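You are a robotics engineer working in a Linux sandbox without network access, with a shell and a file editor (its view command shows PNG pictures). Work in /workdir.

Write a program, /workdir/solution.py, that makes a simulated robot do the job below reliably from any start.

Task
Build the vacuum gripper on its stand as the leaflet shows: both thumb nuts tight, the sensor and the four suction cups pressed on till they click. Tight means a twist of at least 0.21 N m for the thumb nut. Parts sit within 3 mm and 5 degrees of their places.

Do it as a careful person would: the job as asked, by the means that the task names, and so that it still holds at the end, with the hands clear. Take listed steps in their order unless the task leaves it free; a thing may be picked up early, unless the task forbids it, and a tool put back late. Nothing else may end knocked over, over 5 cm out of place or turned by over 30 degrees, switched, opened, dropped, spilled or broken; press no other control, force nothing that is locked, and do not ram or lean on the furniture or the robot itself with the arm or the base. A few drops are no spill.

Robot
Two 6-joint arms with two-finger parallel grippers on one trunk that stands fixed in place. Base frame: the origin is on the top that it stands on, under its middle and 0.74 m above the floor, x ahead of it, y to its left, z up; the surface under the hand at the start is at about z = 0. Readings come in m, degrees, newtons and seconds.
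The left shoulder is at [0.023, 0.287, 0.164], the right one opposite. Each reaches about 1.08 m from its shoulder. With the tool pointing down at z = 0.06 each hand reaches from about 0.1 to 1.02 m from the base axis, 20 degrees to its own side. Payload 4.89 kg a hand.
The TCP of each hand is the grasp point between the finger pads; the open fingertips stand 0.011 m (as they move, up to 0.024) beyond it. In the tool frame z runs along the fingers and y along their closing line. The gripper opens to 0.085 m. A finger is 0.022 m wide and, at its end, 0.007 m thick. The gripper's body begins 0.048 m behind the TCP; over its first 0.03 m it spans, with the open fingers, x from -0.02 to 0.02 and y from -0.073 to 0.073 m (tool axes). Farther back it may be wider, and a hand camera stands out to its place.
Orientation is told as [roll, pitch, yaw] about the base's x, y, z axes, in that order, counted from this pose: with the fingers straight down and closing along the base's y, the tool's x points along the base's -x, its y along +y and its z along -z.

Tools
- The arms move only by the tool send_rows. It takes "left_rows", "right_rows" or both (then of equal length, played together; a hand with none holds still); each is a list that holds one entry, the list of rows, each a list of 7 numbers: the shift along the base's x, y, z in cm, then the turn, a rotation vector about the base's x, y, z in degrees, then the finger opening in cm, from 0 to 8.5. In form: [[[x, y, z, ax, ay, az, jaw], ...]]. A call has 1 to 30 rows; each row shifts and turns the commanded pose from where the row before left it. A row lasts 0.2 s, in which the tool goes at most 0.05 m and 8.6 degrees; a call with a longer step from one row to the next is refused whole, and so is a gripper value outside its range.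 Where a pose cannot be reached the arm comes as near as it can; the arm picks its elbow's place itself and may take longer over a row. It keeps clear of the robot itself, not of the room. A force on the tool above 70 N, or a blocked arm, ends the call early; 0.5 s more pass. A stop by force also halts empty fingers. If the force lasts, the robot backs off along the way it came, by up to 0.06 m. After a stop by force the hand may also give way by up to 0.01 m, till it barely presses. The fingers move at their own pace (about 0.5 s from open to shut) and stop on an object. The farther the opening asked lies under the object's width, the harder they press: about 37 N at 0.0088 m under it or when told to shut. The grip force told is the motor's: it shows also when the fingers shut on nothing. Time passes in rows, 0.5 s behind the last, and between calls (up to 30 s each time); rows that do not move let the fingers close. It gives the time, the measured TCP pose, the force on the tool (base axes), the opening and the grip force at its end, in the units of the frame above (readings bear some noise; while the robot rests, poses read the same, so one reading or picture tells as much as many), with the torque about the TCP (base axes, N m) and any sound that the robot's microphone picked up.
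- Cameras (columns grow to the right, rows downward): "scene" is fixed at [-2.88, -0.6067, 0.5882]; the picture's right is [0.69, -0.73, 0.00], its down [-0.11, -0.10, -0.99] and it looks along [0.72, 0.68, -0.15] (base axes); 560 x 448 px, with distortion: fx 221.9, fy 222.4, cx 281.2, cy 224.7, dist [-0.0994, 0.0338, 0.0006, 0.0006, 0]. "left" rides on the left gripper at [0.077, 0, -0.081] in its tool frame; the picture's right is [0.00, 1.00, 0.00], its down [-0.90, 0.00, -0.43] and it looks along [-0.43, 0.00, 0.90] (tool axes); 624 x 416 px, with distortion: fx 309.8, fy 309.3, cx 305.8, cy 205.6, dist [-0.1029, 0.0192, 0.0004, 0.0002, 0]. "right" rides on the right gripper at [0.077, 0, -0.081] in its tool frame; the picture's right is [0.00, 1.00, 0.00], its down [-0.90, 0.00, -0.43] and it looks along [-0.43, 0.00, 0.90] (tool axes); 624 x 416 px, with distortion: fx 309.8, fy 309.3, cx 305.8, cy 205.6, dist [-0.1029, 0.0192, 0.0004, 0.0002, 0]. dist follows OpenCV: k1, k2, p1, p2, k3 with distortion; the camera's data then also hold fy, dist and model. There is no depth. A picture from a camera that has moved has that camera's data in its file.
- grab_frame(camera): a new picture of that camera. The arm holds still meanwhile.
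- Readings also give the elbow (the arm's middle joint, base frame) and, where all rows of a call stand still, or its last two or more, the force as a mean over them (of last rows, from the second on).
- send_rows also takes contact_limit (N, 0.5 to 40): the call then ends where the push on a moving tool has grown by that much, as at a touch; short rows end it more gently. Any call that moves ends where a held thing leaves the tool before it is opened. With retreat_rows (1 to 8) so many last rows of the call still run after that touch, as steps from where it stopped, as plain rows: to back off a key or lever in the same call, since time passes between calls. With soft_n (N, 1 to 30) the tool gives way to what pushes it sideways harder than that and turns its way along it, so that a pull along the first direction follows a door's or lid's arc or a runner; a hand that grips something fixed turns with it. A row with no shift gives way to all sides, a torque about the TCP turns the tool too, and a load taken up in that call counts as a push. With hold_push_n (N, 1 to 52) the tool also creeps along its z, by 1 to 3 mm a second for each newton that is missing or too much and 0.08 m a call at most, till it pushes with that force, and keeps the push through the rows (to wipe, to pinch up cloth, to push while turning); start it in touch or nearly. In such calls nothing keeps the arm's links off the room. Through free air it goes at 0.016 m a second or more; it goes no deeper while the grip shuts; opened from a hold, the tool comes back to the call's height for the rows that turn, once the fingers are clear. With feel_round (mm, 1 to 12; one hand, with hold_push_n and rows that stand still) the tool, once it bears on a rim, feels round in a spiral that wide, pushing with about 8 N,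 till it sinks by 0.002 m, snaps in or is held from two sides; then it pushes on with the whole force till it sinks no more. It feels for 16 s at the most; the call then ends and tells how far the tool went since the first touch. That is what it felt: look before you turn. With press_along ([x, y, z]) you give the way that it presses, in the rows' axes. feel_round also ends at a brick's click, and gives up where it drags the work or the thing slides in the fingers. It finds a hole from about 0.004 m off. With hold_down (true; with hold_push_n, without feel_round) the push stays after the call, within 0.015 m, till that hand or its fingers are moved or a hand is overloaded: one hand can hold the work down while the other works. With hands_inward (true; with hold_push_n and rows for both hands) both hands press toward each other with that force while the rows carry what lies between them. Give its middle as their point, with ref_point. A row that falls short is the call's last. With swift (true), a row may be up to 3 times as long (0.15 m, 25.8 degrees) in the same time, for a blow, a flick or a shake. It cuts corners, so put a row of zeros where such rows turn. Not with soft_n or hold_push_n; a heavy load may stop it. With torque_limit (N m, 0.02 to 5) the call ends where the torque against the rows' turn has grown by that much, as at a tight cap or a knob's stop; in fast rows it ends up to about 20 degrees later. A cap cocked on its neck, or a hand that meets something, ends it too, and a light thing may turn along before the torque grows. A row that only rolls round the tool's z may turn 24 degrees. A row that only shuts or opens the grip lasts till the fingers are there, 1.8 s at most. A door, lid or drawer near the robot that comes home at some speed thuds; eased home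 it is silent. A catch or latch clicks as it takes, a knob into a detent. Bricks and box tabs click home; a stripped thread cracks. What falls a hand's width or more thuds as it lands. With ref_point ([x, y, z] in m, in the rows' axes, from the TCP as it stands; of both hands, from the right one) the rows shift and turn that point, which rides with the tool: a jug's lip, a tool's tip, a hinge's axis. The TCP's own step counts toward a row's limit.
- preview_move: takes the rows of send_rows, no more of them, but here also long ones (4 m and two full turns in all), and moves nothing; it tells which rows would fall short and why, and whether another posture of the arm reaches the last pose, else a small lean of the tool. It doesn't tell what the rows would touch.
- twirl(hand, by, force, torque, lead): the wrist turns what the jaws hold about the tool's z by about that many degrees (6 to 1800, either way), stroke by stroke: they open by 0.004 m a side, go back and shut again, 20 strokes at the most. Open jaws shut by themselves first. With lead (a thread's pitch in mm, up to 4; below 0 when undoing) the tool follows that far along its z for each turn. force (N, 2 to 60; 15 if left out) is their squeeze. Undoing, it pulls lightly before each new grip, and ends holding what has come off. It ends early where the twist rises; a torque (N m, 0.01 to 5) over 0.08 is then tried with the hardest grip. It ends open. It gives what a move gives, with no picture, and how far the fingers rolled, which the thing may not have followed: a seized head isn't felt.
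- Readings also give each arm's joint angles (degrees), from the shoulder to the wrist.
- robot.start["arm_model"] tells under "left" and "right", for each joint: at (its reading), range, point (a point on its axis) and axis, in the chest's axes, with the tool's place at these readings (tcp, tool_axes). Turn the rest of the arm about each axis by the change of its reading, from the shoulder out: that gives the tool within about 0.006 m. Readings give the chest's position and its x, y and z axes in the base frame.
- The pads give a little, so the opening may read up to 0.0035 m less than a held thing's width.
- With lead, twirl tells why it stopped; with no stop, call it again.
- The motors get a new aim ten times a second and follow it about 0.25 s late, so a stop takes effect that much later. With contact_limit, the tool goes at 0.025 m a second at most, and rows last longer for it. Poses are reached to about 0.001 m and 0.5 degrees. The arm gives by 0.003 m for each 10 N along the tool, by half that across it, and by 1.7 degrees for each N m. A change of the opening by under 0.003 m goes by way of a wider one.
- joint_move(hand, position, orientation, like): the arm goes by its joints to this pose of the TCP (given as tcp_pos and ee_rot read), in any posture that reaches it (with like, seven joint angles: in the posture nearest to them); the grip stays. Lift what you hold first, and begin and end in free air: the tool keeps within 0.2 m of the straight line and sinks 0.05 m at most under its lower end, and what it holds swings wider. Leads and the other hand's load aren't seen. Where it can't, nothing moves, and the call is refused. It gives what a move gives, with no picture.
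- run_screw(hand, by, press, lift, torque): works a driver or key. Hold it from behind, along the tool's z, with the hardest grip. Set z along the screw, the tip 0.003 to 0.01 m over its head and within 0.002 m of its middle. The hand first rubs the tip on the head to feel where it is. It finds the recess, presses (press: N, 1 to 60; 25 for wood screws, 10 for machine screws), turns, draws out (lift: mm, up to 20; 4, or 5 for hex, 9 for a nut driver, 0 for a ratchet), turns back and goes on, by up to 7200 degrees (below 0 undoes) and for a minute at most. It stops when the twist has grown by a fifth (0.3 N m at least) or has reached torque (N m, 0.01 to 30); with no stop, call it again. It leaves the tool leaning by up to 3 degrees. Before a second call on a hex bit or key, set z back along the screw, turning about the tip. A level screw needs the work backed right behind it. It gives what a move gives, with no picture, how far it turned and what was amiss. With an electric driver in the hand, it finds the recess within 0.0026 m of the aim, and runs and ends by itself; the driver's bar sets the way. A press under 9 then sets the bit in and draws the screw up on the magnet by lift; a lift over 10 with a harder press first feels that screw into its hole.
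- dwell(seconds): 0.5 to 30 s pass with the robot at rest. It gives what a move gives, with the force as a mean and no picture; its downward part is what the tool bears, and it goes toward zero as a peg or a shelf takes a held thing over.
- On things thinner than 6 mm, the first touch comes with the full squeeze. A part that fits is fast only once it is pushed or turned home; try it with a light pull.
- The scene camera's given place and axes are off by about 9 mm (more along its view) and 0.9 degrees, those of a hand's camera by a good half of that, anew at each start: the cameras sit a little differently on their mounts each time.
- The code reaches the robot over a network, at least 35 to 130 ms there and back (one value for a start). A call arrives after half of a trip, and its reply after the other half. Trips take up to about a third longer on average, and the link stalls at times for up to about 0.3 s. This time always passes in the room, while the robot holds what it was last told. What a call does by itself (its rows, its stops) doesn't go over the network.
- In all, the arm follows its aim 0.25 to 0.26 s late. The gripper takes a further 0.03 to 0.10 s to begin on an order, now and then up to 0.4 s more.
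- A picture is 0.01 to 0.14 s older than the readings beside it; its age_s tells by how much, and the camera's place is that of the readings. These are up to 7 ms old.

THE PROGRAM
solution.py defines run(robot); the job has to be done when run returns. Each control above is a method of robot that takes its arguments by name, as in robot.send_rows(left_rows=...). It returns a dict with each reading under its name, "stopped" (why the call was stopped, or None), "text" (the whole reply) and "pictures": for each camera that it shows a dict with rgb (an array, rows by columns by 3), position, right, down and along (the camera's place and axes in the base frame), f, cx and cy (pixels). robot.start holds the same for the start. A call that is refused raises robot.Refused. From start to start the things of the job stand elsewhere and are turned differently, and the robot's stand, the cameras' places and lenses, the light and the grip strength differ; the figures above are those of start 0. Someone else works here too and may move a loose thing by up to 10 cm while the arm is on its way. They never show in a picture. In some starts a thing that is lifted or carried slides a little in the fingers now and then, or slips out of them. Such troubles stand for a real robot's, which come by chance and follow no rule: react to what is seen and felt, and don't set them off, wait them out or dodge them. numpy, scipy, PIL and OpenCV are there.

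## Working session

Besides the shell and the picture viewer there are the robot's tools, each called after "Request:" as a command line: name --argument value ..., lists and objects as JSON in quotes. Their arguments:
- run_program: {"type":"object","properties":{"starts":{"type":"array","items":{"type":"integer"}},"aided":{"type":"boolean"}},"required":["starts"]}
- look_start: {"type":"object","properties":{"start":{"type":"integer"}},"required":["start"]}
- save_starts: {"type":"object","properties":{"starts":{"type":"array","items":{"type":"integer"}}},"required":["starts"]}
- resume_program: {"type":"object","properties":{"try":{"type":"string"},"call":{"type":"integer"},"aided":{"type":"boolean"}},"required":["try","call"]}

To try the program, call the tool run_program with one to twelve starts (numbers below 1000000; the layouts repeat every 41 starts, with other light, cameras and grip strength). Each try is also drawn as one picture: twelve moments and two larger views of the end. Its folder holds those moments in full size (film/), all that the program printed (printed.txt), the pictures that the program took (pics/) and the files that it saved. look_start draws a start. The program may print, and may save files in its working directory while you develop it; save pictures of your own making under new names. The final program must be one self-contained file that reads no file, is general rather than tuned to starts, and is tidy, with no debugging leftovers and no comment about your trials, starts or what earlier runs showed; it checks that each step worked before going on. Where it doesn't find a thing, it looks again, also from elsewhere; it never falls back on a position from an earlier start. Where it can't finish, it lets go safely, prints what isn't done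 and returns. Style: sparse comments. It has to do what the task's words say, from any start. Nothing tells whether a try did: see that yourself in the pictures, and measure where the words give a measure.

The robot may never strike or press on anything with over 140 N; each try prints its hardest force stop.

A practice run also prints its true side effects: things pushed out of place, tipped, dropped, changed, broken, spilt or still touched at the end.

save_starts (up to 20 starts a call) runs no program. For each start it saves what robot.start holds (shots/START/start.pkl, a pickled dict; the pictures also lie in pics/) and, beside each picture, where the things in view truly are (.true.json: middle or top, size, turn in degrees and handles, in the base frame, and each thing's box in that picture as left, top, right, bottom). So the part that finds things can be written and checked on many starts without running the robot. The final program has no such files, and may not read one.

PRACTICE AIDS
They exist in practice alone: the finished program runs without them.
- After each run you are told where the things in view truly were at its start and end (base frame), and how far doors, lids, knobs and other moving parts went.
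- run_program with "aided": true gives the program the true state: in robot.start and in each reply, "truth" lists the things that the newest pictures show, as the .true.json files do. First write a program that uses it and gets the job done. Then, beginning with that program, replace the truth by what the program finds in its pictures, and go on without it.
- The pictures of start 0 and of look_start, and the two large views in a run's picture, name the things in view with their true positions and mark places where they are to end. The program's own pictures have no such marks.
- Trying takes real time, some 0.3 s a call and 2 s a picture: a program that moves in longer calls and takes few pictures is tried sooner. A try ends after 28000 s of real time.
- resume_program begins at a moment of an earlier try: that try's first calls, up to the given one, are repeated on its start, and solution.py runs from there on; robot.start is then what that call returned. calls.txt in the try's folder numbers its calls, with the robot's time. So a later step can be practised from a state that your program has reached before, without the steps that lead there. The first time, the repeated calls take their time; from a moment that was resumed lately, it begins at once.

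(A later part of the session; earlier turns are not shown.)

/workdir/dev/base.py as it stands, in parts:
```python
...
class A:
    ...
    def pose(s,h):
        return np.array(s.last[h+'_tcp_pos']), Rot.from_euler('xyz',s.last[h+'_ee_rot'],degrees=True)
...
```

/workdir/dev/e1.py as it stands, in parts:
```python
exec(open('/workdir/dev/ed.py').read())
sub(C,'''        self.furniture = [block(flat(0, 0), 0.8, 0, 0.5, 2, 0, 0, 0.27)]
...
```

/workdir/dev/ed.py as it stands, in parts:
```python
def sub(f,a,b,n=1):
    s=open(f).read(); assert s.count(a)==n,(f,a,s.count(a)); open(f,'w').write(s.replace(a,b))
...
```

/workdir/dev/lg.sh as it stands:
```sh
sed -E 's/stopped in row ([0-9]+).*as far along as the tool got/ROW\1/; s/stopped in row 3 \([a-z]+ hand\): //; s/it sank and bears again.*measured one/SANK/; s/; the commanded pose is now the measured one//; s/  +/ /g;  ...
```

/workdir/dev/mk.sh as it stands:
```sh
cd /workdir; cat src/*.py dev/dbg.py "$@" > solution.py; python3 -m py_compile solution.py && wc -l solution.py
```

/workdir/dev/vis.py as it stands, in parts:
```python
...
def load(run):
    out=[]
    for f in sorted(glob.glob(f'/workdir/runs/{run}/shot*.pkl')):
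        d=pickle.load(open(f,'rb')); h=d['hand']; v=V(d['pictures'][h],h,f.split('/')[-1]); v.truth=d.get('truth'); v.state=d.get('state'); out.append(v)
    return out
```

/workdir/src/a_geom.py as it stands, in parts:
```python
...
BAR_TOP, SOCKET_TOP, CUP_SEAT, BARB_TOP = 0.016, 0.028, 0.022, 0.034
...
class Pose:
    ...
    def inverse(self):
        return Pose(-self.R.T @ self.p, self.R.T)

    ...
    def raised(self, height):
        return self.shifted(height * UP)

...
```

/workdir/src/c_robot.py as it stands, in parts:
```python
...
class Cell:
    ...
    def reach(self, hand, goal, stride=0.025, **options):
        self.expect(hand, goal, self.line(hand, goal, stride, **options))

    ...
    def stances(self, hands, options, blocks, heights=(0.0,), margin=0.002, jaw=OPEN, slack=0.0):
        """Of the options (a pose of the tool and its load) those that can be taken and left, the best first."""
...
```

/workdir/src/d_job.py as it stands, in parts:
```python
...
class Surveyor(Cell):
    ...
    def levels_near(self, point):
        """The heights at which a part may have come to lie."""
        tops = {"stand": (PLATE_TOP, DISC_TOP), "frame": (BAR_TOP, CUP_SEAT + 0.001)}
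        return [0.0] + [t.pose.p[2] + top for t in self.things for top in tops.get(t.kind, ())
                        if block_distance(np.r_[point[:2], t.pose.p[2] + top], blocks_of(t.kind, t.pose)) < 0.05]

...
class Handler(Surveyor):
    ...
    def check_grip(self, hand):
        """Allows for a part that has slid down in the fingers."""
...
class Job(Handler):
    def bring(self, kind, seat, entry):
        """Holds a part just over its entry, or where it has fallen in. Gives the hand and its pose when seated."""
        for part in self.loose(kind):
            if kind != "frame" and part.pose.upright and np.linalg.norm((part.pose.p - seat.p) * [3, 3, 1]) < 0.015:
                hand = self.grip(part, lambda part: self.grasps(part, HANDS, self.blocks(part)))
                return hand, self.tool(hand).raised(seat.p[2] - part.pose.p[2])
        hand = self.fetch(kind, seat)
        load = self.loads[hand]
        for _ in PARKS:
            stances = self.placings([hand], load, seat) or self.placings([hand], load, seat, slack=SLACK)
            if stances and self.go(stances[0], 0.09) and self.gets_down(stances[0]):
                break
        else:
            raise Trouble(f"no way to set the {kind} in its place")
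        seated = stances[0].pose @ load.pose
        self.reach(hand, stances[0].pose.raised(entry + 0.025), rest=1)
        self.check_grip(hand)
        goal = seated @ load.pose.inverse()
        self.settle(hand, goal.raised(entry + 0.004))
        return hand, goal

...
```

```bash
cd /workdir; cat src/c_robot.py; diff -r bak/src_042 src
```

```text
# ---------------------------------------------------------------- moving

OPEN, HOVER = 0.085, 0.12
SLACK = 0.024  # how much nearer than usual an arm may try to come to the robot's own links
PARKS = [np.radians([swing, shoulder, forearm - shoulder, forearm, 90, 0])
         for swing, shoulder, forearm in ((-55, -12, 85), (-110, -12, 85), (-160, -12, 85), (-135, 5, 45))]
TABLE = block(flat(0, 0), 0, 0, 2, 2, 0, -1, 0)
Stance = namedtuple("Stance", "cost hand pose load park")


class Thing:
    def __init__(self, kind, pose, score=0.0, loose=True):
        self.kind, self.pose, self.score, self.loose = kind, pose, score, loose


def wall(pose, distance):
    return block(pose, distance + 1, 0, 1, 2, 0, -1, 2)


def gap(centres, radii, other_centres, other_radii):
    distances = np.linalg.norm(centres[:, :, None] - other_centres[..., None, :, :], axis=-1)
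    return (distances - radii[:, None] - other_radii).min((1, 2))


class Cell:
    """The robot, what it knows of the table, and moves that keep clear of it."""

    def __init__(self, robot):
        self.robot, self.state = robot, robot.start
        self.arms = {hand: Arm(hand, robot.start) for hand in HANDS}
        self.mounts = {hand: np.zeros(6) for hand in HANDS}
        self.jaws = dict.fromkeys(HANDS, OPEN)
        self.loads = dict.fromkeys(HANDS)  # held things, their poses in the tool's axes
        self.things = []
        self.lost = None  # a thing that has to be looked for, at its last known pose
        # Cautious guesses until the table has been seen:
        self.furniture = [block(flat(0, 0), 0.8, 0, 0.5, 2, 0, 0, 0.27)]
        self.furniture += [b for y in (-0.4, 0, 0.4) for b in blocks_of("leaflet", flat(-0.05, y, np.pi))]
        self.walls = [wall(flat(0, 0), max(0.6, *(self.tool(hand).p[0] + 0.08 for hand in HANDS))),
                      wall(flat(0, 0, np.pi), 0.2)]
        self.sounds = []
        self.misses = []  # stances that did not work out
        self.dead_ends = []  # stances to which there is no way
        self.random = np.random.default_rng(0)

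    def call(self, control, **arguments):
        try:
            self.state = getattr(self.robot, control)(**arguments)
        except self.robot.Refused as refusal:
            raise Trouble(f"{control} was refused: {refusal}")
        self.sounds.append(str(self.state.get("heard") or ""))
        return self.state["stopped"]

    def tool(self, hand):
        R = Rotation.from_euler("xyz", self.state[hand + "_ee_rot"], degrees=True).as_matrix()
        return Pose(self.state[hand + "_tcp_pos"], R @ tool_rotation(0))

    def joints(self, hand):
        return np.radians(np.delete(self.state[hand + "_joint angles"], 2))

    def width(self, hand):
        return float(np.clip(self.state[hand + "_gripper_width"], 0, OPEN))

    @staticmethod
    def other(hand):
        return HANDS[1 - HANDS.index(hand)]

    @staticmethod
    def tool_balls(opening, load=None):
        if load is None:
            return gripper_balls(opening)
        balls = balls_of(load.kind)
        return np.vstack([gripper_balls(opening), np.c_[load.pose(balls[:, :3]), balls[:, 3]]])

    def clutter(self, *without):
        return self.furniture + [b for t in self.things if t not in without for b in blocks_of(t.kind, t.pose)]

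    def blocks(self, *without):
        """All that is in the way, the table first."""
        return [TABLE] + self.walls + self.clutter(*without)

    def body(self, hand, joints=None):
        """The spheres of an arm that stands still."""
        joints = self.joints(hand) if joints is None else joints
        centres, radii = self.arms[hand].balls(joints, self.tool_balls(self.width(hand), self.loads[hand]))
        return centres[0], radii

    def clearances(self, hand, joints, tool_balls, blocks, parked=None, slack=0.0):
        """For rows of joint angles: the gaps of shoulder and limb to the room, and the spare gap to the robot."""
        centres, radii = self.arms[hand].balls(joints, tool_balls)
        own = gap(centres[:, Arm.OUTER], radii[Arm.OUTER], centres[:, Arm.INNER], radii[Arm.INNER])
        table = (centres[..., 2] - radii)[:, Arm.WRIST_AND_PALM].min(1)
        centres, radii = centres[:, 3:], radii[3:]
        other = gap(centres, radii, *self.body(self.other(hand), parked))
        mast = gap(centres, radii, MAST[:, :3], MAST[:, 3])
        room = block_distance(centres, blocks) - radii
        return np.array([room[:, :2].min(1) - Arm.BULGE, room[:, 2:].min(1),
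                         np.min([own - 0.04 + slack, other - 0.048 + slack, mast - 0.008, table - 0.004], 0)])

    def rows(self, hand, poses):
        steps = [a.step_to(b) for a, b in zip([self.tool(hand)] + poses, poses)]
        return [[*map(float, np.r_[100 * s[:3], np.degrees(s[3:])]), 100 * self.jaws[hand]] for s in steps]

    def follow(self, hand, poses, jaw=None, rest=0, **options):
        """Leads the tool through poses that lie a row apart; gives the reason of a stop."""
        if jaw is not None:
            self.jaws[hand] = jaw
        rows = self.rows(hand, poses) + [[0.0] * 6 + [100 * self.jaws[hand]]] * rest
        for i in range(0, len(rows), 30):
            stopped = self.call("send_rows", **{hand + "_rows": [rows[i:i + 30]]}, **options)
            load = self.loads[hand]
            if load and self.width(hand) < 0.4 * span(load.kind, load.pose):
                self.loads[hand] = None
                self.lost = Thing(load.kind, flat(*self.tool(hand).p[:2]))
                raise Trouble(f"the {load.kind} slipped out of the fingers")
            if stopped:
                return stopped
        return None

    def line(self, hand, goal, stride=0.025, **options):
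        start = self.tool(hand)
        step = start.step_to(goal)
        count = int(max(np.linalg.norm(step[:3]) / stride, np.linalg.norm(step[3:]) / 0.1)) + 1
        return self.follow(hand, [start.stepped(step * (i + 1) / count) for i in range(count)], **options)

    def shift(self, hand, height, stride=0.025, **options):
        return self.line(hand, self.tool(hand).raised(height), stride, **options)

    def set_jaws(self, hand, opening):
        self.follow(hand, [], jaw=opening, rest=1)

    def expect(self, hand, goal, stopped):
        miss = self.tool(hand).step_to(goal)
        if stopped:
            raise Trouble(f"the {hand} hand was stopped ({stopped})")
        if np.linalg.norm(miss[:3]) > 0.008 or np.linalg.norm(miss[3:]) > 0.06:
            raise NoWay(f"the {hand} hand did not arrive")

    def reach(self, hand, goal, stride=0.025, **options):
        self.expect(hand, goal, self.line(hand, goal, stride, **options))

    def settle(self, hand, goal, tolerance=0.0004):
        for _ in range(6):
            self.reach(hand, goal, rest=2)
            miss = self.tool(hand).step_to(goal)
            if np.hypot(*miss[:2]) < tolerance and np.linalg.norm(miss[3:]) < 15 * tolerance:
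                return

    def sweep(self, hand, a, b):
        """Joint angles from a to b, a row apart."""
        _, tcp, axes = self.arms[hand].links(np.linspace(a, b, 9))
        travel = np.linalg.norm(np.diff(tcp, axis=0), axis=1).max() / 0.035
        twist = Rotation.from_matrix(axes[1:] @ axes[:-1].transpose(0, 2, 1)).magnitude().max() / 0.125
        return np.linspace(a, b, int(max(8 * travel, 8 * twist, abs(b - a).max() / 0.14)) + 2)[1:]

    def route(self, hand, goal, opening, thorough=False):
        """A free way through joint space, from a roadmap whose edges are checked as they are needed."""
        arm, start = self.arms[hand], self.joints(hand)
        balls, blocks = self.tool_balls(opening, self.loads[hand]), self.blocks()
        ends = self.clearances(hand, np.array([start, goal]), balls, blocks).min(1)
        needed = np.minimum(ends - (0.0005, 0.002, 0.002), (0.002, 0.02, 0.015))[:, None]

        def free(joints):
            return (self.clearances(hand, joints, balls, blocks) > needed).all(0)

        vias = [arm.solve(arm.pose(q).raised(h)) for q in (start, goal) for h in (0.06, 0.14, 0.24)]
        for _ in range(60):
            swing, _, _, _, _, roll = start + self.random.uniform(-0.2, 1.2, 6) * (goal - start)
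            shoulder, forearm = self.random.uniform((-0.4, 1.4), (0.5, 2.0))
            vias.append([swing + self.random.normal(0, 0.15), shoulder, forearm - shoulder, forearm, np.pi / 2, roll])
        if thorough:
            spreads = np.linspace(0.1, 0.5, 50)
            vias += [q + self.random.normal(0, spread, 6) for q in (start, goal) for spread in spreads]
        vias = np.clip([q for q in vias if q is not None], *arm.limits.T)
        nodes = np.vstack([start, goal, vias[free(vias)]])
        costs = np.linalg.norm((nodes[:, None] - nodes) * [2, 2, 2, 1, 1, 0.5], axis=-1) + 0.1
        checked = set()
        for _ in range(600):
            lengths, before = shortest_path(costs, indices=0, return_predecessors=True)
            if np.isinf(lengths[1]):
                break
            edges, node = [], 1
            while node:
                edges.insert(0, (before[node], node))
                node = before[node]
            for a, b in edges:
                if (a, b) not in checked:
                    if not free(np.vstack([self.sweep(hand, nodes[a], nodes[b]), (nodes[a] + nodes[b]) / 2])).all():
                        costs[a, b] = costs[b, a] = 0
                        break
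                    checked.add((a, b))
            else:
                return np.vstack([self.sweep(hand, nodes[a], nodes[b]) for a, b in edges])
        if thorough:
            raise NoWay(f"no free way for the {hand} arm")
        return self.route(hand, goal, opening, thorough=True)

    def travel(self, hand, goal, jaw=None):
        arm = self.arms[hand]
        joints = arm.solve(goal)
        if joints is None:
            raise NoWay(f"the {hand} hand cannot reach there")
        path = self.route(hand, joints, max(self.width(hand), jaw or 0))
        _, tcp, axes = arm.links(path)
        start = self.tool(hand)
        error = arm.pose(self.joints(hand)).step_to(start)
        poses = [Pose(p, R).stepped(error * f) for p, R, f in zip(tcp, axes, np.linspace(1, 0, len(path) + 1)[1:])]
        if self.follow(hand, poses, jaw=jaw, rest=1):
            passed = np.linalg.norm(path - self.joints(hand), axis=1).argmin()
            for pose in ([start] + poses)[passed::-1][:3]:
                self.line(hand, pose)
            raise NoWay(f"the {hand} arm was held up")
        self.expect(hand, goal, None)

    def parks(self, hand):
        """The free resting places of an arm, its present one first."""
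        shoulder, room, _ = self.clearances(hand, np.array(PARKS), gripper_balls(OPEN), self.blocks())
        return sorted(compress(PARKS, (shoulder > 0.002) & (room > 0.02)),
                      key=lambda park: abs(park - self.joints(hand)).max() > 0.05)

    def park(self, hand, joints):
        if abs(self.joints(hand) - joints).max() > 0.05:
            self.travel(hand, self.arms[hand].pose(joints))

    def go(self, stance, height=0.0, jaw=None):
        """Parks the idle arm and brings the other one over the stance; tells whether there was a way."""
        idle = self.other(stance.hand)
        try:
            try:
                self.park(idle, stance.park)
            except NoWay:
                self.park(stance.hand, self.parks(stance.hand)[0])
                self.park(idle, stance.park)
            self.travel(stance.hand, stance.pose.backed(height), jaw)
            return True
        except NoWay:
            self.dead_ends.append(stance)
            return False

    def gets_down(self, stance):
        """Asks the robot whether its own links let the hand go on to the stance."""
        rows = self.rows(stance.hand, [stance.pose.backed(height) for height in (0.06, 0.03, 0.0)])
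        if "short" not in self.robot.preview_move(**{stance.hand + "_rows": [rows]})["text"]:
            return True
        self.dead_ends += [stance._replace(park=park) for park in PARKS]
        return False

    def stances(self, hands, options, blocks, heights=(0.0,), margin=0.002, jaw=OPEN, slack=0.0):
        """Of the options (a pose of the tool and its load) those that can be taken and left, the best first."""
        found = []
        parks = {hand: self.parks(self.other(hand)) for hand in hands}
        for hand, (pose, load) in product(hands, options):
            joints = [self.arms[hand].solve(pose.backed(h)) for h in heights]
            if any(q is None for q in joints):
                continue
            joints = np.array(joints)
            opening = opening_for(load.kind, load.pose) if load else jaw
            shut_off = [end.park for end in self.dead_ends if end.hand == hand
                        and np.linalg.norm(end.pose.backed(Arm.HAND).p - pose.backed(Arm.HAND).p) < 0.03]
            choices = []
            for rank, park in enumerate(parks[hand]):
                gaps = self.clearances(hand, joints, gripper_balls(opening), blocks[1:], park, slack)
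                if load and gaps[1].min() >= margin:
                    lifted, laden = joints[np.array(heights) > 0.05], self.tool_balls(opening, load)
                    gaps = np.c_[gaps, self.clearances(hand, lifted, laden, blocks, park, slack)]
                shoulder, room, robot = gaps.min(1)
                if shoulder < 0.002 or room < margin:
                    break
                if robot > 0 and all(park is not other for other in shut_off):
                    cost = (0.6 * rank - 100 * min(room, 0.02) - 50 * min(robot, 0.03) - 200 * min(robot, slack)
                            + 0.25 * abs(joints[0, 5]) + 2 * abs(apart(pose.p, self.arms[hand].base) - 0.45)
                            + 3 * (1 + pose.R[2, 2]))
                    cost += 2 * sum(h == hand and (abs(p.step_to(pose)) < [0.03] * 3 + [0.5] * 3).all()
                                    for h, p in self.misses)
                    choices.append(Stance(cost, hand, pose, load, park))
                    if robot > slack:
                        break
            found += sorted(choices, key=first)[:1]
        return sorted(found, key=first)

    def look(self, hand, at_load=False):
        picture = self.robot.grab_frame(camera=hand)["pictures"][hand]
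        own, other = self.body(hand), self.body(self.other(hand))
        if at_load:
            own = [part[:len(Arm.RADII) + len(gripper_balls(0))] for part in own]
        return View(picture, self.mounts[hand],
                    (np.vstack([own[0], other[0], MAST[:, :3]]), np.r_[own[1], other[1], MAST[:, 3]]))


diff -r bak/src_042/a_geom.py src/a_geom.py
38c38,39
< PLATE_TOP, DISC_RADIUS, DISC_TOP, STUD_TOP, STUD_X = 0.006, 0.063, 0.046, 0.070, 0.05
---
> PLATE_TOP, DISC_RADIUS, DISC_TOP = 0.006, 0.063, 0.046
> STUD_RADIUS, STUD_TOP, STUD_X = 0.004, 0.070, 0.05
202c203
<                 + [block(pose, x, 0, 0, 0, 0.004, DISC_TOP, STUD_TOP) for x in (-STUD_X, STUD_X)])
---
>                 + [block(pose, x, 0, 0, 0, STUD_RADIUS, DISC_TOP, STUD_TOP) for x in (-STUD_X, STUD_X)])
diff -r bak/src_042/b_vision.py src/b_vision.py
315c315
<     fits = []
---
>     fits, known = [], [b for b in known if max(b[3:6]) > STUD_RADIUS]
diff -r bak/src_042/d_job.py src/d_job.py
485c485,486
< NUT_TORQUE, NUT_LEAD, NUT_TRAVEL = 0.3, 1.25, 0.0072
---
> NUT_TORQUE, LAST_TORQUE = 0.3, 0.4
> NUT_LEAD, NUT_TRAVEL, NUT_OPENING = 1.25, 0.0072, 0.046
538,541c539,544
<     def twirl(self, hand, goal, sign):
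<         """Turns a nut on (sign 1) or off (sign -1); tells whether it came tight at the foot of the stud."""
<         travel = 0
<         for _ in range(4):
---
>     def twirl(self, hand, goal, roll, sign):
>         """Turns a nut on (sign 1) or off (sign -1); gives the reason of the stop and the way along the thread.
> 
>         Between the calls the open fingers go back to the wrist angle roll, from which there is room to turn."""
>         arm, travel = self.arms[hand], 0.0
>         for _ in range(5):
543,546c546,555
<                                 **({"torque": NUT_TORQUE} if sign > 0 else {}))
<             LOG("twirl", stopped, self.state["fingers rolled"], self.width(hand))
<             travel += self.state["fingers rolled"] / 360 * NUT_LEAD / 1000
<             if stopped or not -0.003 < self.over(hand, goal) < 0.011:
---
>                                 **({"torque": NUT_TORQUE} if sign > 0 else {})) or ""
>             LOG("twirl", stopped, self.state["fingers rolled"], self.width(hand), self.state[hand + "_joint angles"][-1])
>             if "come off" in stopped:
>                 break
>             travel += self.state.get("fingers rolled", 0) / 360 * NUT_LEAD / 1000
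>             self.set_jaws(hand, NUT_OPENING)
>             joints = self.joints(hand)
>             base = self.tool(hand) @ arm.pose(joints).inverse()
>             self.follow(hand, [base @ arm.pose(q) for q in self.sweep(hand, joints, np.r_[joints[:5], roll])])
>             if "torque" in stopped or travel > 1.2 * NUT_TRAVEL or not -0.003 < self.over(hand, goal) < 0.011:
547a557,563
>         self.set_jaws(hand, 0)
>         return stopped, travel
> 
>     def tighten(self, hand, roll):
>         """Runs a nut down from the stud's tip and gives it a firm last turn; tells whether it is down and tight."""
>         goal = self.tool(hand).raised(-NUT_TRAVEL)
>         stopped, travel = self.twirl(hand, goal, roll, 1)
549c565,570
<         return "torque" in (stopped or "") and self.over(hand, goal) < creep
---
>         if self.over(hand, goal) > creep:
>             return False
>         poses = [self.tool(hand) @ flat(0, 0, angle) for angle in np.radians(np.arange(2, 32, 2))]
>         stopped += self.follow(hand, poses, torque_limit=LAST_TORQUE) or ""
>         LOG("last turn", self.state["stopped"], self.state[hand + "_moment"])
>         return "torque" in stopped
553a575
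>         roll = self.joints(hand)[5]
555,560c577,578
<         if not 0.004 < self.feel(hand, goal, 10) < 0.012:
<             raise Trouble("the nut did not meet the stud")
<         goal = self.tool(hand).raised(-NUT_TRAVEL)
<         if not self.twirl(hand, goal, 1):
<             self.twirl(hand, goal, -1)
<             self.set_jaws(hand, 0)
---
>         if not (0.004 < self.feel(hand, goal, 10) < 0.012 and self.tighten(hand, roll)):
>             self.twirl(hand, goal, roll, -1)
```

```bash
cd /workdir; for s in 54 56 60; do echo == $s; W=200 sh dev/lg.sh runs/047_start$s/log.txt; done
```

```text
== 54
[0] STEP finding the stand and the parts 0.0 []
[63] STEP the frame 113.5 [('f', 34, 56), ('s', 19, 24), ('n', 13, -4), ('c', 7, 16), ('c', 9, -24), ('c', 18, -16), ('c', 34, -17), ('n', 8, -10)]
[71] picked frame left 0.034 0.034 0
[78] grip frame 0.0 0.66
[83] over [-0.8 0.1 0.2 -0.1 -0.1 -0. ] [-0.7, -1.0, -5.1] ROW30 ['']
[85] STEP thumb nut 1 156.9 [('s', 19, 24), ('n', 13, -4), ('c', 7, 16), ('c', 9, -24), ('c', 18, -16), ('c', 34, -17), ('n', 8, -10)]
[94] picked nut right 0.03 0.029 0
[100] grip nut 0.0 0.68
[107] over [-0.6 0.6 7.6 -0.5 -0. 0.2] [-0.1, -0.5, 0.1] ROW6 ['']
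[108] over [-0.5 0.2 7.3 0.5 0.1 0.2] [0.2, -0.1, 0.0] SANK ['']
[109] twirl 1090.0 0.045 155.6
[111] over [-1.4 -2. 2.6 -0.8 -0.8 0.3] [-0.8, -0.2, 0.4] None ['']
[112] PROVOKE [55.4, 23.9, 0.0, 99.6, 124.2, 91.0, -174.5]
[113] twirl the twist at the wrist rose to the torque asked for 1083.0 0.0455 -24.3
[116] over [-0.4 -0.3 -1.5 -0.5 -0.4 0.2] [0.6, 1.4, 0.8] None ['']
[117] ! None stopped in row 7 (right hand): the torque grew by the amount asked
[117] last turn stopped in row 7 (right hand): the torque grew by the amount asked [0.13, 0.24, -0.06]
[119] STEP thumb nut 2 353.0 [('s', 19, 24), ('n', 13, -4), ('c', 7, 16), ('c', 9, -24), ('c', 18, -16), ('c', 34, -17)]
[127] picked nut right 0.0289 0.029 0
[134] grip nut 0.0 0.79
[141] over [-0.7 -0.4 7.4 0.2 0.1 -0. ] [-0.5, -1.1, 0.0] ROW6 ['']
[142] over [-0.8 -0.6 7.3 0.8 -0.1 -0.4] [0.6, 0.8, 0.3] SANK ['']
[142] FREE UNDO TEST
[143] twirl it has come off its thread and is still held -540.0 0.0289 -149.0
[144] TROUBLE the nut did not come tight on the frame
[153] put nut 0 0 [0.416 0.234 0. ] 6.0 ROW20
[162] measure nut [0.4161 0.233 0. ] [0.4188 0.2308 0. ] 0.0 False
[162] TROUBLE the nut does not lie as it did
[180] examine nut [0.4161 0.233 0.0095] 4 [0.4308 0.2457 0.0148] 90 -166 -166 -0.6 False
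[180] flat [0.3563 0.2065 0.0095] 180 0.16
[180] truth [([0.416, 0.137, 0.01], 0, 49.0), ([0.295, 0.15, 0.071], 0, -174.0)]
[182] measure nut [0.4173 0.1649 0. ] [0.4157 0.155 0. ] 0.32 False
[182] TROUBLE the nut does not lie as it did
[200] examine nut [0.4173 0.1649 0.0095] 4 [0.4177 0.1376 0.0148] 90 180 180 -0.24 False
[200] flat [0.3571 0.2044 0.0095] 180 0.16
[200] truth [([0.416, 0.137, 0.01], 0, 49.0), ([0.295, 0.15, 0.071], 0, -174.0)]
[208] picked nut left 0.0299 0.03 0
[214] grip nut 0.0 0.83
[218] over [-0.9 0.2 7.9 -0.1 0.2 0.1] [-0.8, -0.6, -0.1] ROW6 ['']
[219] over [-0.8 -0.2 7.4 0.7 0.5 -1.4] [-0.8, -0.1, 0.5] SANK ['']
[220] twirl 970.0 0.0446 -152.6
[222] over [0.5 -2.2 3.8 0.1 -0.2 0.5] [-0.3, 0.0, 0.7] None ['']
[223] twirl 970.0 0.0457 -152.4
[225] over [-0.1 -1.5 1.5 -0.5 -0.1 0.7] [0.1, -0.2, -0.2] None ['']
[226] twirl the twist at the wrist rose to the torque asked for 254.0 0.0457 8.2
[229] over [0.2 -1.2 1.1 -0.2 -0.1 0.9] [-0.2, -0.3, -0.3] None ['']
[230] ! None the torque grew by the amount asked
[230] last turn the torque grew by the amount asked [-0.01, -0.04, -0.11]
== 56
[0] STEP finding the stand and the parts 0.0 []
[62] STEP the frame 105.9 [('f', 33, 35), ('c', 25, -5), ('c', 40, -5), ('s', 39, 8), ('n', 32, -7), ('c', 22, -33), ('c', 42, -30), ('n', 29, -21)]
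[71] picked cup right 0.0451 0.045 0
[77] put cup 0 0 [0.192 -0.086 0. ] 0.1 ROW23
[88] picked frame left 0.0337 0.034 0
[94] grip frame 0.0 0.73
[100] over [0.4 -0.4 0.5 0. 0.1 0.1] [0.1, 0.0, -5.2] ROW30 ['']
[102] STEP thumb nut 1 186.3 [('c', 40, -5), ('s', 39, 8), ('n', 32, -7), ('c', 22, -33), ('c', 42, -30), ('n', 29, -21), ('c', 19, -9)]
[111] picked nut right 0.0295 0.03 0
[117] grip nut 0.0 0.65
[121] over [-0.4 0.4 7.8 -0. 0. 0.3] [-0.1, -0.4, 0.0] ROW6 ['']
[122] over [-0.3 -0.3 7.9 0.5 -0.1 -0.3] [0.1, 1.4, 0.8] SANK ['']
[123] twirl 1090.0 0.0442 148.5
[125] over [0. 0.4 3.5 0.3 -0.7 0.8] [-0.8, 0.6, 1.0] None ['']
[126] twirl 1090.0 0.0446 148.9
[128] over [-0.1 0.2 0.1 -0.9 -0.9 1.5] [-0.7, 0.3, 0.0] None ['']
[129] STUCK TEST
[129] TROUBLE test
[148] examine nut [0.2947 0.0496 0.0723] 4 [0.331 0.0383 0.0208] 90 1 1 -0.14 False
[148] flat [0.2953 0.0499 0.0715] 0 0.87
[148] truth [([0.322, -0.067, 0.01], 0, -91.0), ([0.295, 0.05, 0.071], 0, -94.0)]
[157] picked nut left 0.0298 0.03 0
[159] over [0. 0. 0. 0. 0. 0.] [1.1, -0.4, 0.2] ROW2 ['']
[160] over [-0.1 -0.3 -0.2 0.7 -0.1 0.2] [1.7, -1.7, -0.3] SANK ['']
[161] twirl -921.0 0.0447 150.7
[163] over [-0.2 -0.1 2.8 0.5 0.8 0.1] [0.2, -1.4, -0.7] None ['']
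[164] twirl -920.0 0.0445 150.4
[166] over [0.1 -1.7 6.6 -0.1 0.7 -0. ] [0.1, -0.7, 0.2] None ['']
[167] twirl it has come off its thread and is still held -560.0 0.0296 150.1
[168] TROUBLE the nut did not come tight on the frame
[177] put nut 0 0 [0.288 -0.15 0. ] 0.6 ROW23
[189] picked nut right 0.0 0.03 0
[190] TROUBLE the fingers did not close on the nut
[208] examine nut [0.2891 -0.1506 0.0095] 4 [0.2951 -0.1406 0.0148] 90 -124 -124 -0.6 False
[208] flat [0.2282 -0.1928 0.0095] 0 0.17
[208] truth [([0.322, -0.067, 0.01], 0, -91.0), ([0.202, -0.197, 0.01], 0, -11.0)]
[220] examine nut [0.2034 -0.1971 0.018 ] 4 [0.2004 -0.1964 0.0148] 90 -9 -9 0.82 True
[220] flat [0.2025 -0.1973 0.0095] 0 0.94
[220] truth [([0.322, -0.067, 0.01], 0, -91.0), ([0.202, -0.197, 0.01], 0, -11.0)]
[228] picked nut right 0.0287 0.03 0
[234] grip nut 0.0 0.55
[236] over [-0.2 0. 7.9 -0.1 0. 0.1] [-4.4, 0.9, -1.9] ROW5 ['']
[237] over [-0.2 -0.1 7.8 0.3 -0. 0.1] [-0.2, 1.3, 0.0] SANK ['']
[238] twirl 1090.0 0.0444 150.0
[240] over [0.2 0.3 4. -1.3 -0.1 0.1] [-0.3, 0.3, 0.2] None ['']
[241] twirl 1090.0 0.0443 149.5
[243] over [0.4 0.3 0.1 -1. 0.2 -0.2] [0.3, 0.0, -0.5] None ['']
[244] twirl the twist at the wrist rose to the torque asked for 1.0 0.0452 -24.3
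[247] over [0.1 0.6 0.3 -1. 0.2 0.4] [-0.1, 0.0, -0.6] None ['']
[248] ! None the torque grew by the amount asked
[248] last turn the torque grew by the amount asked [0.03, 0.2, -0.19]
[250] STEP thumb nut 2 894.6 [('c', 40, -6), ('s', 40, 8), ('c', 22, -33), ('c', 42, -30), ('c', 19, -8), ('n', 20, -20)]
[261] picked nut left 0.0293 0.029 0
[267] grip nut 0.0 0.75
[274] over [-0.2 0.1 7.6 0.4 -0. 0. ] [0.8, -0.5, 0.4] ROW6 ['']
[275] over [-0.2 -0.1 7.4 1. -0.2 0.6] [-0.8, -0.1, -0.6] SANK ['']
[276] twirl 990.0 0.0447 -152.2
[278] over [-1.3 1. 4.3 0.1 -0.3 -0.8] [-0.4, 0.5, -0.3] None ['']
[279] twirl 990.0 0.0444 -153.9
[281] over [-0.2 0.5 2.2 -0.3 -0.7 -0.8] [-1.0, 0.6, -1.0] None ['']
[282] twirl the twist at the wrist rose to the torque asked for 195.0 0.0442 -26.2
[285] over [-0.2 0.8 1.4 -0.5 -0.3 -0.3] [-3.5, 2.4, 3.9] None ['']
[286] ! None stopped in row 2 (left hand): the torque grew by the amount asked
[286] last turn stopped in row 2 (left hand): the torque grew by the amount asked [0.08, -0.04, -0.11]
== 60
[0] STEP finding the stand and the parts 0.0 []
[62] STEP the frame 111.8 [('f', 40, 37), ('c', 41, 12), ('n', 37, -2), ('c', 14, -14), ('c', 22, -28), ('n', 23, -14), ('c', 39, -18), ('s', 34, -9)]
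[67] measure frame [0.4055 0.3758 0. ] [0.4037 0.3777 0. ] 0.06 False
[67] TROUBLE the frame does not lie as it did
[85] examine frame [0.4055 0.3758 0.017 ] 4 [0.4354 0.3077 0.017 ] 0 0 97 0.87 True
[85] truth [([0.435, 0.307, 0.017], 0, 97.0)]
[93] picked frame left 0.0338 0.034 0
[99] grip frame 0.0 0.83
[106] over [-0.6 0.2 0.2 -0.1 -0.1 0.1] [-0.7, -0.9, -5.7] ROW30 ['']
[108] STEP thumb nut 1 189.6 [('c', 41, 12), ('n', 37, -2), ('c', 14, -14), ('c', 22, -28), ('n', 23, -14), ('c', 39, -18), ('s', 34, -9)]
[116] picked nut left 0.0293 0.029 0
[122] grip nut 0.0 0.84
[125] over [0. -0.2 7.5 0.1 0.1 -0. ] [0.1, -1.0, -0.1] ROW6 ['']
[126] over [0. -1. 4.7 1. 0.4 -1.1] [-0.7, -0.8, 0.4] SANK ['']
[127] twirl 990.0 0.0441 -146.7
[129] over [-0.3 1.2 3.8 0. 0. 0.6] [0.3, 0.1, -0.2] None ['']
[131] PROVOKE [34.2, -3.0, 0.0, 133.1, 129.4, 90.3, 174.3]
[132] twirl the twist at the wrist rose to the torque asked for 1161.0 0.0443 -51.7
[135] over [-0.3 1.2 -0.3 0.5 -0.1 0.7] [0.6, 0.4, -0.2] None ['']
[136] last turn None [-0.1, -0.16, 0.33]
[138] STEP thumb nut 2 379.9 [('c', 41, 12), ('c', 14, -14), ('c', 22, -28), ('n', 23, -14), ('c', 39, -18), ('s', 34, -9)]
[147] picked nut right 0.0286 0.029 0
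[153] grip nut 0.0 0.67
[156] over [-0.2 -0. 7.5 -0.2 0. -0. ] [-2.1, 0.2, 0.1] ROW7 ['']
[157] over [-0.3 -0.2 7.3 0.4 -0.3 -0.1] [-0.4, 0.2, 0.3] SANK ['']
[158] twirl 1002.0 0.0444 69.3
[160] over [-0.5 0.5 4.1 -0.2 0.3 0.3] [0.2, -0.5, 0.0] None ['']
[161] twirl 1003.0 0.0452 69.3
[163] over [-0.4 -0.3 1.8 0.7 0.3 0.1] [-0.2, 0.4, 0.3] None ['']
[164] twirl the twist at the wrist rose to the torque asked for 631.0 0.0456 76.0
[167] over [0.2 -0.1 1.1 -0.1 0.5 0. ] [-1.1, -0.8, 0.2] None ['']
[168] last turn None [0.02, 0.09, 0.18]
```

```bash
cd /workdir; sed -n 30,75p src/a_geom.py; sed -n 295,345p src/b_vision.py; cat dev/ed.py; cat dev/dbg.py; ls runs/047_start57; cat runs/047_start60/printed.txt; grep -il crack runs/04*/log.txt runs/04*/calls.txt
```

```text
}
# The round parts as convex pieces, each a list of rings (height, radius).
PROFILES = {
    "nut": [[(0, 0.009), (0.007, 0.009)], [(0.007, 0.0148), (0.019, 0.0148)]],
    "sensor": [[(0, 0.008), (0.013, 0.009)], [(0.013, 0.0125), (0.036, 0.0125), (0.038, 0.009)]],
    "cup": [[(0, 0.012), (0.013, 0.012)], [(0.013, 0.012), (0.018, 0.0205), (0.023, 0.014)],
            [(0.023, 0.014), (0.028, 0.0205), (0.034, 0.015)], [(0.034, 0.015), (0.0415, 0.0228)]],
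}
PLATE_TOP, DISC_RADIUS, DISC_TOP = 0.006, 0.063, 0.046
STUD_RADIUS, STUD_TOP, STUD_X = 0.004, 0.070, 0.05
BAR_TOP, SOCKET_TOP, CUP_SEAT, BARB_TOP = 0.016, 0.028, 0.022, 0.034
BARBS = list(product((-0.105, 0.105), (-0.0525, 0.0525)))
# How far the table reaches from the stand, less a margin. Behind it is a wall.
TABLE_BEFORE, TABLE_BEHIND, TABLE_BESIDE = 0.33, 0.45, 0.67
FRAME_BARS = ((0.0, 0.09, 0.017), (-0.105, 0.015, 0.07), (0.105, 0.015, 0.07))


class Trouble(Exception):
    """A step did not work out; it may be tried again."""


class NoWay(Trouble):
    """An arm cannot get there, though all is as it was."""


# ---------------------------------------------------------------- geometry

def turn(yaw):
    c, s = np.cos(yaw), np.sin(yaw)
    return np.array([[c, -s, 0], [s, c, 0], [0, 0, 1]])


def rotvec(vector):
    return Rotation.from_rotvec(vector).as_matrix()


class Pose:
    def __init__(self, p, R=np.eye(3)):
        self.p, self.R = np.array(p, float), R

    def __matmul__(self, other):
        return Pose(self(other.p), self.R @ other.R)

    def __call__(self, points):
        return np.asarray(points) @ self.R.T + self.p

        pieces = [candidate(points) for points in pieces_of(kind)]
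        masks = [view.cover(pieces) for view in views]
        return sum(cv2.mean(image, mask)[0] * cv2.countNonZero(mask) for image, mask in zip(evidence, masks))

    moves = [sign * move for move in np.diag(steps) if move.any() for sign in (1, -1)]
    best = worth(pose)
    for scale in 0.5 ** np.arange(rounds):
        for _ in range(6):
            before = best
            for move in moves:
                value = worth(pose.stepped(scale * move))
                if value > best:
                    best, pose = value, pose.stepped(scale * move)
            if best == before:
                break
    return best, pose @ middle.inverse()


def find_flat_nut(views, near, levels, known):
    """The flat nut that the edges bear out best, and its support. Its metal mirrors whatever is round it."""
    fits, known = [], [b for b in known if max(b[3:6]) > STUD_RADIUS]
    for level in levels:
        upright, shifts = flat(*near[:2], z=level), square(0.06, 0.0015)
        free = block_distance(middle_of("nut", upright) + shifts, known) > 0.006
        for pose in (upright, overturned("nut", upright)):
            scores = free * sum(view.edge_scores("nut", pose, shifts) for view in views)
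            fits.append(refine(views, "nut", pose.shifted(shifts[scores.argmax()]), ROUND))
    return max(fits, key=itemgetter(1))


def find_fallen(views, evidence, kind, near, levels):
    """A part's pose, whatever way up it lies on one of the levels. The frame may lie askew on other things."""
    shape = SHAPES[kind]
    spots = square(0.06, 0.003) + [*near[:2], 0]
    sizes = [int(1.6 * shape.radius * view.focal[0] / np.linalg.norm(near - view.camera().p)) | 1 for view in views]
    blurred = [cv2.blur(np.maximum(image, 0), (size, size)) for image, size in zip(evidence, sizes)]
    steps = np.array([0.01, 0.01, 0, 0, 0, 0.2] if kind == "frame" else [0.004, 0.004, 0, 0, 0, 0.3])
    fits = []
    for level in levels:
        points = spots + (level + shape.height / 2) * UP
        votes = sum(map_coordinates(image, view.project(points).T[::-1], order=1)
                    for view, image in zip(views, blurred))
        point = points[(votes - 2 * np.linalg.norm(points - near, axis=1)).argmax()]
        for tilt in shape.tilts:
            for yaw in np.arange(8 if tilt % 180 or kind == "frame" else 1) * np.pi / 4:
                pose = flat(0, 0, yaw) @ tipped(np.radians(tilt))
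                pose = laid(kind, pose.shifted(point - middle_of(kind, pose)), level)
                fits.append(fit_silhouette(views, evidence, kind, pose, steps, 2))
    fits = [fit_silhouette(views, evidence, kind, pose, steps / 3, 3) for _, pose in sorted(fits, key=first)[-4:]]
    pose = max(fits, key=first)[1]
    if kind == "frame":
def sub(f,a,b,n=1):
    s=open(f).read(); assert s.count(a)==n,(f,a,s.count(a)); open(f,'w').write(s.replace(a,b))
def between(f,a,b,new):
    s=open(f).read(); assert s.count(a)==1,(a,s.count(a)); i=s.index(a); j=s.index(b,i); open(f,'w').write(s[:i]+new+s[j:])
A,B,C,D=('/workdir/src/a_geom.py','/workdir/src/b_vision.py','/workdir/src/c_robot.py','/workdir/src/d_job.py')


import pickle
np.set_printoptions(precision=4, suppress=True, linewidth=200)
_log = open('log.txt', 'w')
_n = [0, 0]; _last = [None]
def LOG(*a): print(f'[{_n[0]}]', *a, file=_log, flush=True)
def OFFSET(kind): return np.zeros(3)
_call, _look = Cell.call, Cell.look
def call(self, control, **k):
    _n[0] += 1
    try:
        return _call(self, control, **k)
    finally:
        if self.state.get('heard') or (self.state['stopped'] and 'contact_limit' not in k and control != 'twirl'):
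            LOG('  !', self.state.get('heard'), self.state['stopped'])
def look(self, hand, *a, **k):
    grab = self.robot.grab_frame
    got = {}
    class R:
        Refused = self.robot.Refused
        def grab_frame(_, **kk):
            got.update(grab(**kk)); return got
    real, self.robot = self.robot, R()
    try: v = _look(self, hand, *a, **k)
    finally: self.robot = real
    _n[0] += 1; _last[0] = got.get('truth')
    pic = {k: x for k, x in got['pictures'][hand].items() if k != 'rgb'}
    pickle.dump(dict(pic=pic, hand=hand, mount=self.mounts[hand].copy(), truth=got.get('truth'),
                     state={k: x for k, x in self.state.items() if k not in ('pictures', 'truth')},
                     load=self.loads[hand] and (self.loads[hand].kind, self.loads[hand].pose.p, self.loads[hand].pose.R)),
                open(f'v{_n[0]:03d}.pkl', 'wb'))
    return v
Cell.call, Cell.look = call, look
_expect = Cell.expect
def expect(self, hand, goal, stopped):
    try: _expect(self, hand, goal, stopped)
    except Trouble:
        LOG('  miss', (self.tool(hand).step_to(goal) * [1e3, 1e3, 1e3, 57, 57, 57]).round(1), goal.p, self.state[hand + '_joint angles'], self.state[self.other(hand) + '_joint angles'], self.state[hand + '_wrist_force'],
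            [l for l in self.state['text'].split('\n') if not l.startswith(('left_', 'right_', 'chest', 'time'))]); raise
Cell.expect = expect

import io, base64
def _dump(job, left):
    d = {k: v for k, v in job.__dict__.items() if k not in ('robot', 'state', 'arms', 'random', 'first_sight')}
    d['bare'] = np.packbits(job.bare)
    def enc(o):
        if isinstance(o, Pose): return ('Pose', o.p, o.R)
        if isinstance(o, Thing): return ('Thing', id(o), {k: enc(v) for k, v in o.__dict__.items()})
        if isinstance(o, dict): return {k: enc(v) for k, v in o.items()}
        if isinstance(o, list): return [enc(v) for v in o]
        if isinstance(o, tuple): return ('tuple', [enc(v) for v in o])
        return o
    pickle.dump((enc(d), left), open(f'cp{_n[0]:03d}.pkl', 'wb'))
_left = [0]
def CHECKPOINT(job, steps):
    _left[0] = len(steps)
    LOG('STEP', steps[0][0], job.state['time_s'], [(t.kind[0], *(100 * t.pose.p[:2]).round().astype(int).tolist()) for t in job.things if t.loose])
    _dump(job, len(steps))
_recover = Job.recover
def recover(self):
    _dump(self, _left[0]); _recover(self)
Job.recover = recover
def RESUME(job, steps): return steps
_run = run
def run(robot):
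    try: _run(robot)
    except Exception as e:
        import traceback; LOG('CRASH', traceback.format_exc()); print('CRASH', repr(e))
_examine = Job.examine
def examine(self, kind, point, former=None):
    r = _examine(self, kind, point, former)
    T = _last[0] or [] if r[0] else []
    LOG('   truth', [(t['centre'], t['tilt'], t['yaw']) for t in T if kind in t['name'] and 'rest' not in t['name'] and apart(t['centre'], point) < 0.2])
    return r
Job.examine = examine

_go = Cell.go
def go(self, stance, *a, **k):
    r = _go(self, stance, *a, **k)
    if not r: LOG('  NO WAY', stance.hand, stance.pose.p, np.degrees(stance.park[0]))
    return r
Cell.go = go
_gd = Cell.gets_down
def gets_down(self, stance):
    r = _gd(self, stance); _n[0] += 1
    cl = self.clearances(stance.hand, self.arms[stance.hand].solve(stance.pose), gripper_balls(self.jaws[stance.hand]), [TABLE])[2][0]
    if not r or cl < 0: LOG('  TIGHT', r, stance.hand, stance.pose.p, round(1e3 * cl), np.degrees(stance.park[0]))
    return r
Cell.gets_down = gets_down
calls.txt
cp000.pkl
cp061.pkl
cp084.pkl
cp110.pkl
cp298.pkl
cp323.pkl
cp434.pkl
cp465.pkl
cp496.pkl
cp517.pkl
cp557.pkl
cp563.pkl
cp640.pkl
cp646.pkl
film.png
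log.txt
printed.txt
solution.py
v006.pkl
v009.pkl
v012.pkl
v016.pkl
v019.pkl
v022.pkl
v025.pkl
v028.pkl
v031.pkl
v034.pkl
v037.pkl
v040.pkl
v045.pkl
v049.pkl
v052.pkl
v055.pkl
v058.pkl
v061.pkl
v066.pkl
v069.pkl
v073.pkl
v078.pkl
v086.pkl
v089.pkl
v093.pkl
v098.pkl
v118.pkl
v121.pkl
v124.pkl
v127.pkl
v130.pkl
v133.pkl
v136.pkl
v140.pkl
v143.pkl
v146.pkl
v149.pkl
v152.pkl
v155.pkl
v158.pkl
v161.pkl
v164.pkl
v167.pkl
v170.pkl
v175.pkl
v178.pkl
v181.pkl
v185.pkl
v188.pkl
v191.pkl
v194.pkl
v198.pkl
v201.pkl
v205.pkl
v208.pkl
v212.pkl
v215.pkl
v219.pkl
v222.pkl
v226.pkl
v229.pkl
v232.pkl
v235.pkl
v238.pkl
v241.pkl
v244.pkl
v247.pkl
v251.pkl
v254.pkl
v257.pkl
v260.pkl
v264.pkl
v267.pkl
v270.pkl
v273.pkl
v276.pkl
v279.pkl
v283.pkl
v288.pkl
v305.pkl
v314.pkl
v317.pkl
v321.pkl
v332.pkl
v335.pkl
v338.pkl
v341.pkl
v343.pkl
v346.pkl
v350.pkl
v353.pkl
v360.pkl
v363.pkl
v366.pkl
v369.pkl
v371.pkl
v374.pkl
v378.pkl
v381.pkl
v388.pkl
v391.pkl
v394.pkl
v396.pkl
v399.pkl
v403.pkl
v407.pkl
v416.pkl
v419.pkl
v423.pkl
v428.pkl
v441.pkl
v449.pkl
v452.pkl
v456.pkl
v461.pkl
v472.pkl
v478.pkl
v481.pkl
v485.pkl
v490.pkl
v503.pkl
v509.pkl
v512.pkl
v516.pkl
v526.pkl
v529.pkl
v533.pkl
v536.pkl
v540.pkl
v543.pkl
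v547.pkl
v552.pkl
v572.pkl
v575.pkl
v578.pkl
v581.pkl
v585.pkl
v588.pkl
v591.pkl
v594.pkl
v598.pkl
v601.pkl
v605.pkl
v608.pkl
v615.pkl
v619.pkl
v622.pkl
v625.pkl
v630.pkl
v633.pkl
v637.pkl
Trying again: the frame does not lie as it did.
The vacuum gripper is built.
```

```bash
cd /workdir; cat > /tmp/e.py <<'E'
exec(open('/workdir/dev/ed.py').read())
sub(D,'''"frame": (BAR_TOP, CUP_SEAT + 0.001)}''','''"frame": np.linspace(BAR_TOP, CUP_SEAT + 0.001, 3)}''')
sub(D,'''        self.reach(hand, stances[0].pose.raised(entry + 0.025), rest=1)
        self.check_grip(hand)
        goal = seated @ load.pose.inverse()
''','''        self.reach(hand, stances[0].pose.raised(entry + 0.025), 0.005, rest=1, contact_limit=10)
        self.check_grip(hand)
        goal = seated @ load.pose.inverse()
        self.reach(hand, goal.raised(entry + 0.004), 0.005, contact_limit=10)
''')
E
python3 /tmp/e.py; sh dev/mk.sh dev/x_nut.py
```

```text
1953 solution.py
```

Request:
run_program --starts '[57]' --aided true

```text
start 57: the program ran to its end; ended at 858 s after 237 calls; force stops 0; side effects: none; picture: runs/048_start57/film.png
truly, at the start (base frame, m): gripper frame middle [0.136, 0.174, 0.017], turned 2.0 degrees; thumb nut middle [0.235, -0.283, 0.01], turned 123.0 degrees; thumb nut middle [0.429, -0.197, 0.01], turned -52.0 degrees; carton sensor middle [0.488, -0.286, 0.019], turned 126.0 degrees; suction cup middle [0.267, -0.468, 0.021], turned 14.0 degrees; suction cup middle [0.232, -0.588, 0.021], turned -61.0 degrees; suction cup middle [0.388, -0.468, 0.021], turned -180.0 degrees; leaflet middle [0.608, 0.006, 0.133], turned -100.0 degrees
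truly, at the end (base frame, m): gripper frame middle [0.295, -0.1, 0.063], turned 90.0 degrees; thumb nut middle [0.295, -0.05, 0.071], turned 69.0 degrees; thumb nut middle [0.295, -0.15, 0.071], turned -30.0 degrees; suction cup middle [0.166, -0.134, 0.021], turned 167.0 degrees; leaflet middle [0.608, 0.006, 0.133], turned -100.0 degrees
Trying again: test.
Trying again: the nut did not come tight on the frame.
The vacuum gripper is built.
```

```bash
cd /workdir; W=200 sh dev/lg.sh runs/048_start57/log.txt; python3 dev/final.py; cp solution.py bak/sol_049.py; cp -r src bak/src_049; sed -n 1,30p solution.py
```

```text
[0] STEP finding the stand and the parts 0.0 []
[61] STEP the frame 100.3 [('f', 14, 17), ('c', 17, -13), ('n', 24, -29), ('s', 49, -29), ('n', 43, -20), ('c', 23, -59), ('c', 27, -47), ('c', 39, -47)]
[72] picked frame right 0.034 0.034 0
[78] grip frame 0.0 0.74
[87] over [-0.5 0.2 0.1 0. 0. 0. ] [0.9, 0.9, -5.7] ROW2 ['']
[89] STEP thumb nut 1 163.7 [('c', 17, -13), ('n', 24, -29), ('s', 49, -29), ('n', 43, -20), ('c', 23, -59), ('c', 27, -47), ('c', 39, -47)]
[97] picked nut right 0.03 0.029 0
[103] grip nut 0.0 0.83
[109] over [-0.1 0.6 8.1 0. -0.1 0.1] [-0.5, 0.6, 0.7] ROW6 ['']
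[110] over [-0.2 1.1 7.8 -0.9 -0.4 -0.7] [0.8, 1.1, -0.9] SANK ['']
[111] twirl 1110.0 0.0444 148.4
[113] over [0.4 -0.7 3.2 0.1 1. 1.6] [0.1, -0.3, -0.7] None ['']
[114] STUCK TEST
[114] TROUBLE test
[131] examine nut [0.2965 -0.1496 0.0745] 4 [0.3295 -0.1646 0.0208] 90 -9 -9 -0.18 False
[131] flat [0.2955 -0.1502 0.075 ] 0 0.94
[131] truth [([0.235, -0.283, 0.01], 0, 123.0), ([0.295, -0.15, 0.075], 0, -14.0)]
[139] picked nut right 0.0292 0.03 0
[141] over [0.1 0. 3.5 -0.1 0.1 0. ] [-0.1, 0.5, 0.3] ROW3 ['']
[142] over [0.1 0.3 3.3 -0.8 0. -0. ] [0.8, 0.3, 0.2] SANK ['']
[143] twirl -990.0 0.0445 -153.0
[145] over [-0.3 -1.2 6.4 0.3 -0.3 -0.3] [0.7, -0.5, 0.6] None ['']
[146] twirl it has come off its thread and is still held -270.0 0.0287 -153.1
[147] TROUBLE the nut did not come tight on the frame
[156] put nut 0 0 [0.416 -0.15 0. ] -0.6 ROW23
[166] picked nut right 0.0301 0.03 0
[172] grip nut 0.0 0.8
[180] over [0. 0.4 8. 0. 0.1 -0.2] [-0.2, -0.7, -0.7] ROW6 ['']
[181] over [0. 2.4 4.9 0.4 0.8 1.2] [-3.7, 2.9, 0.5] SANK ['']
[182] twirl 1120.0 0.0442 155.1
[185] over [-0.6 -2.2 3.9 0.6 -0.5 -1.6] [0.6, -0.8, 0.6] None ['']
[186] twirl the twist at the wrist rose to the torque asked for 1061.0 0.044 41.6
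[189] over [0.1 -1.7 -0.5 0.4 -0.7 -1.9] [0.7, 2.1, 1.8] None ['']
[190] ! None stopped in row 9 (right hand): the torque grew by the amount asked
[190] last turn stopped in row 9 (right hand): the torque grew by the amount asked [0.09, 0.16, -0.13]
[192] STEP thumb nut 2 631.3 [('c', 16, -13), ('n', 24, -29), ('s', 49, -29), ('c', 23, -59), ('c', 27, -47), ('c', 39, -47)]
[203] picked nut left 0.0301 0.029 0
[209] grip nut 0.0 0.67
[217] over [-0.2 -0.2 7.9 -0. 0. 0.1] [-0.2, -0.3, 0.5] ROW6 ['']
[218] over [-0.5 -1. 6.9 0.4 -0.4 -0.4] [0.7, -1.9, -1.3] SANK ['']
[219] twirl 1010.0 0.0452 -152.3
[221] over [0.8 2.1 5.3 -1.2 0.5 1.1] [0.3, 0.2, -0.1] None ['']
[222] twirl 1010.0 0.0452 -151.1
[224] over [1.3 2.3 2.9 -0.7 0.7 1. ] [0.5, 0.3, 0.2] None ['']
[225] twirl the twist at the wrist rose to the torque asked for 163.0 0.0455 10.3
[228] over [0.3 2.7 2. -0.4 0.6 0.6] [1.4, 1.1, 0.2] None ['']
[229] ! None stopped in row 6 (left hand): the torque grew by the amount asked
[229] last turn stopped in row 6 (left hand): the torque grew by the amount asked [-0.01, 0.02, -0.05]
unused ['run']
long [] lines 1817
"""Build the vacuum gripper: frame on the stand, two thumb nuts, the sensor and four suction cups.

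The hand cameras survey the table and are calibrated on the stand. Each part is measured again before it is
gripped and goes on by feel. A part that falls or has been moved is looked for, stood upright and fetched again.
"""
from collections import namedtuple
from contextlib import suppress
from functools import lru_cache
from itertools import compress, islice, product
from operator import itemgetter

import cv2
import numpy as np
from scipy.ndimage import map_coordinates, maximum_filter
from scipy.optimize import least_squares
from scipy.sparse.csgraph import shortest_path
from scipy.spatial.transform import Rotation

HANDS = ("left", "right")
UP = np.array([0.0, 0.0, 1.0])

# Sizes in metres. A part is held at the height "hold" of its axis, with the TCP "back" behind that place.
# Its silhouette is looked for at the tilts (degrees).
Shape = namedtuple("Shape", "radius height hold back count tilts")
SHAPES = {
    "frame": Shape(0.139, 0.034, 0.0125, 0.015, 1, (0,)),
    "nut": Shape(0.015, 0.019, 0.017, 0.012, 2, (90,)),
    "sensor": Shape(0.0125, 0.038, 0.027, 0.013, 1, (0, 90, 180)),
    "cup": Shape(0.023, 0.042, 0.031, 0.004, 4, (0, 64, 84, 180)),
}
```

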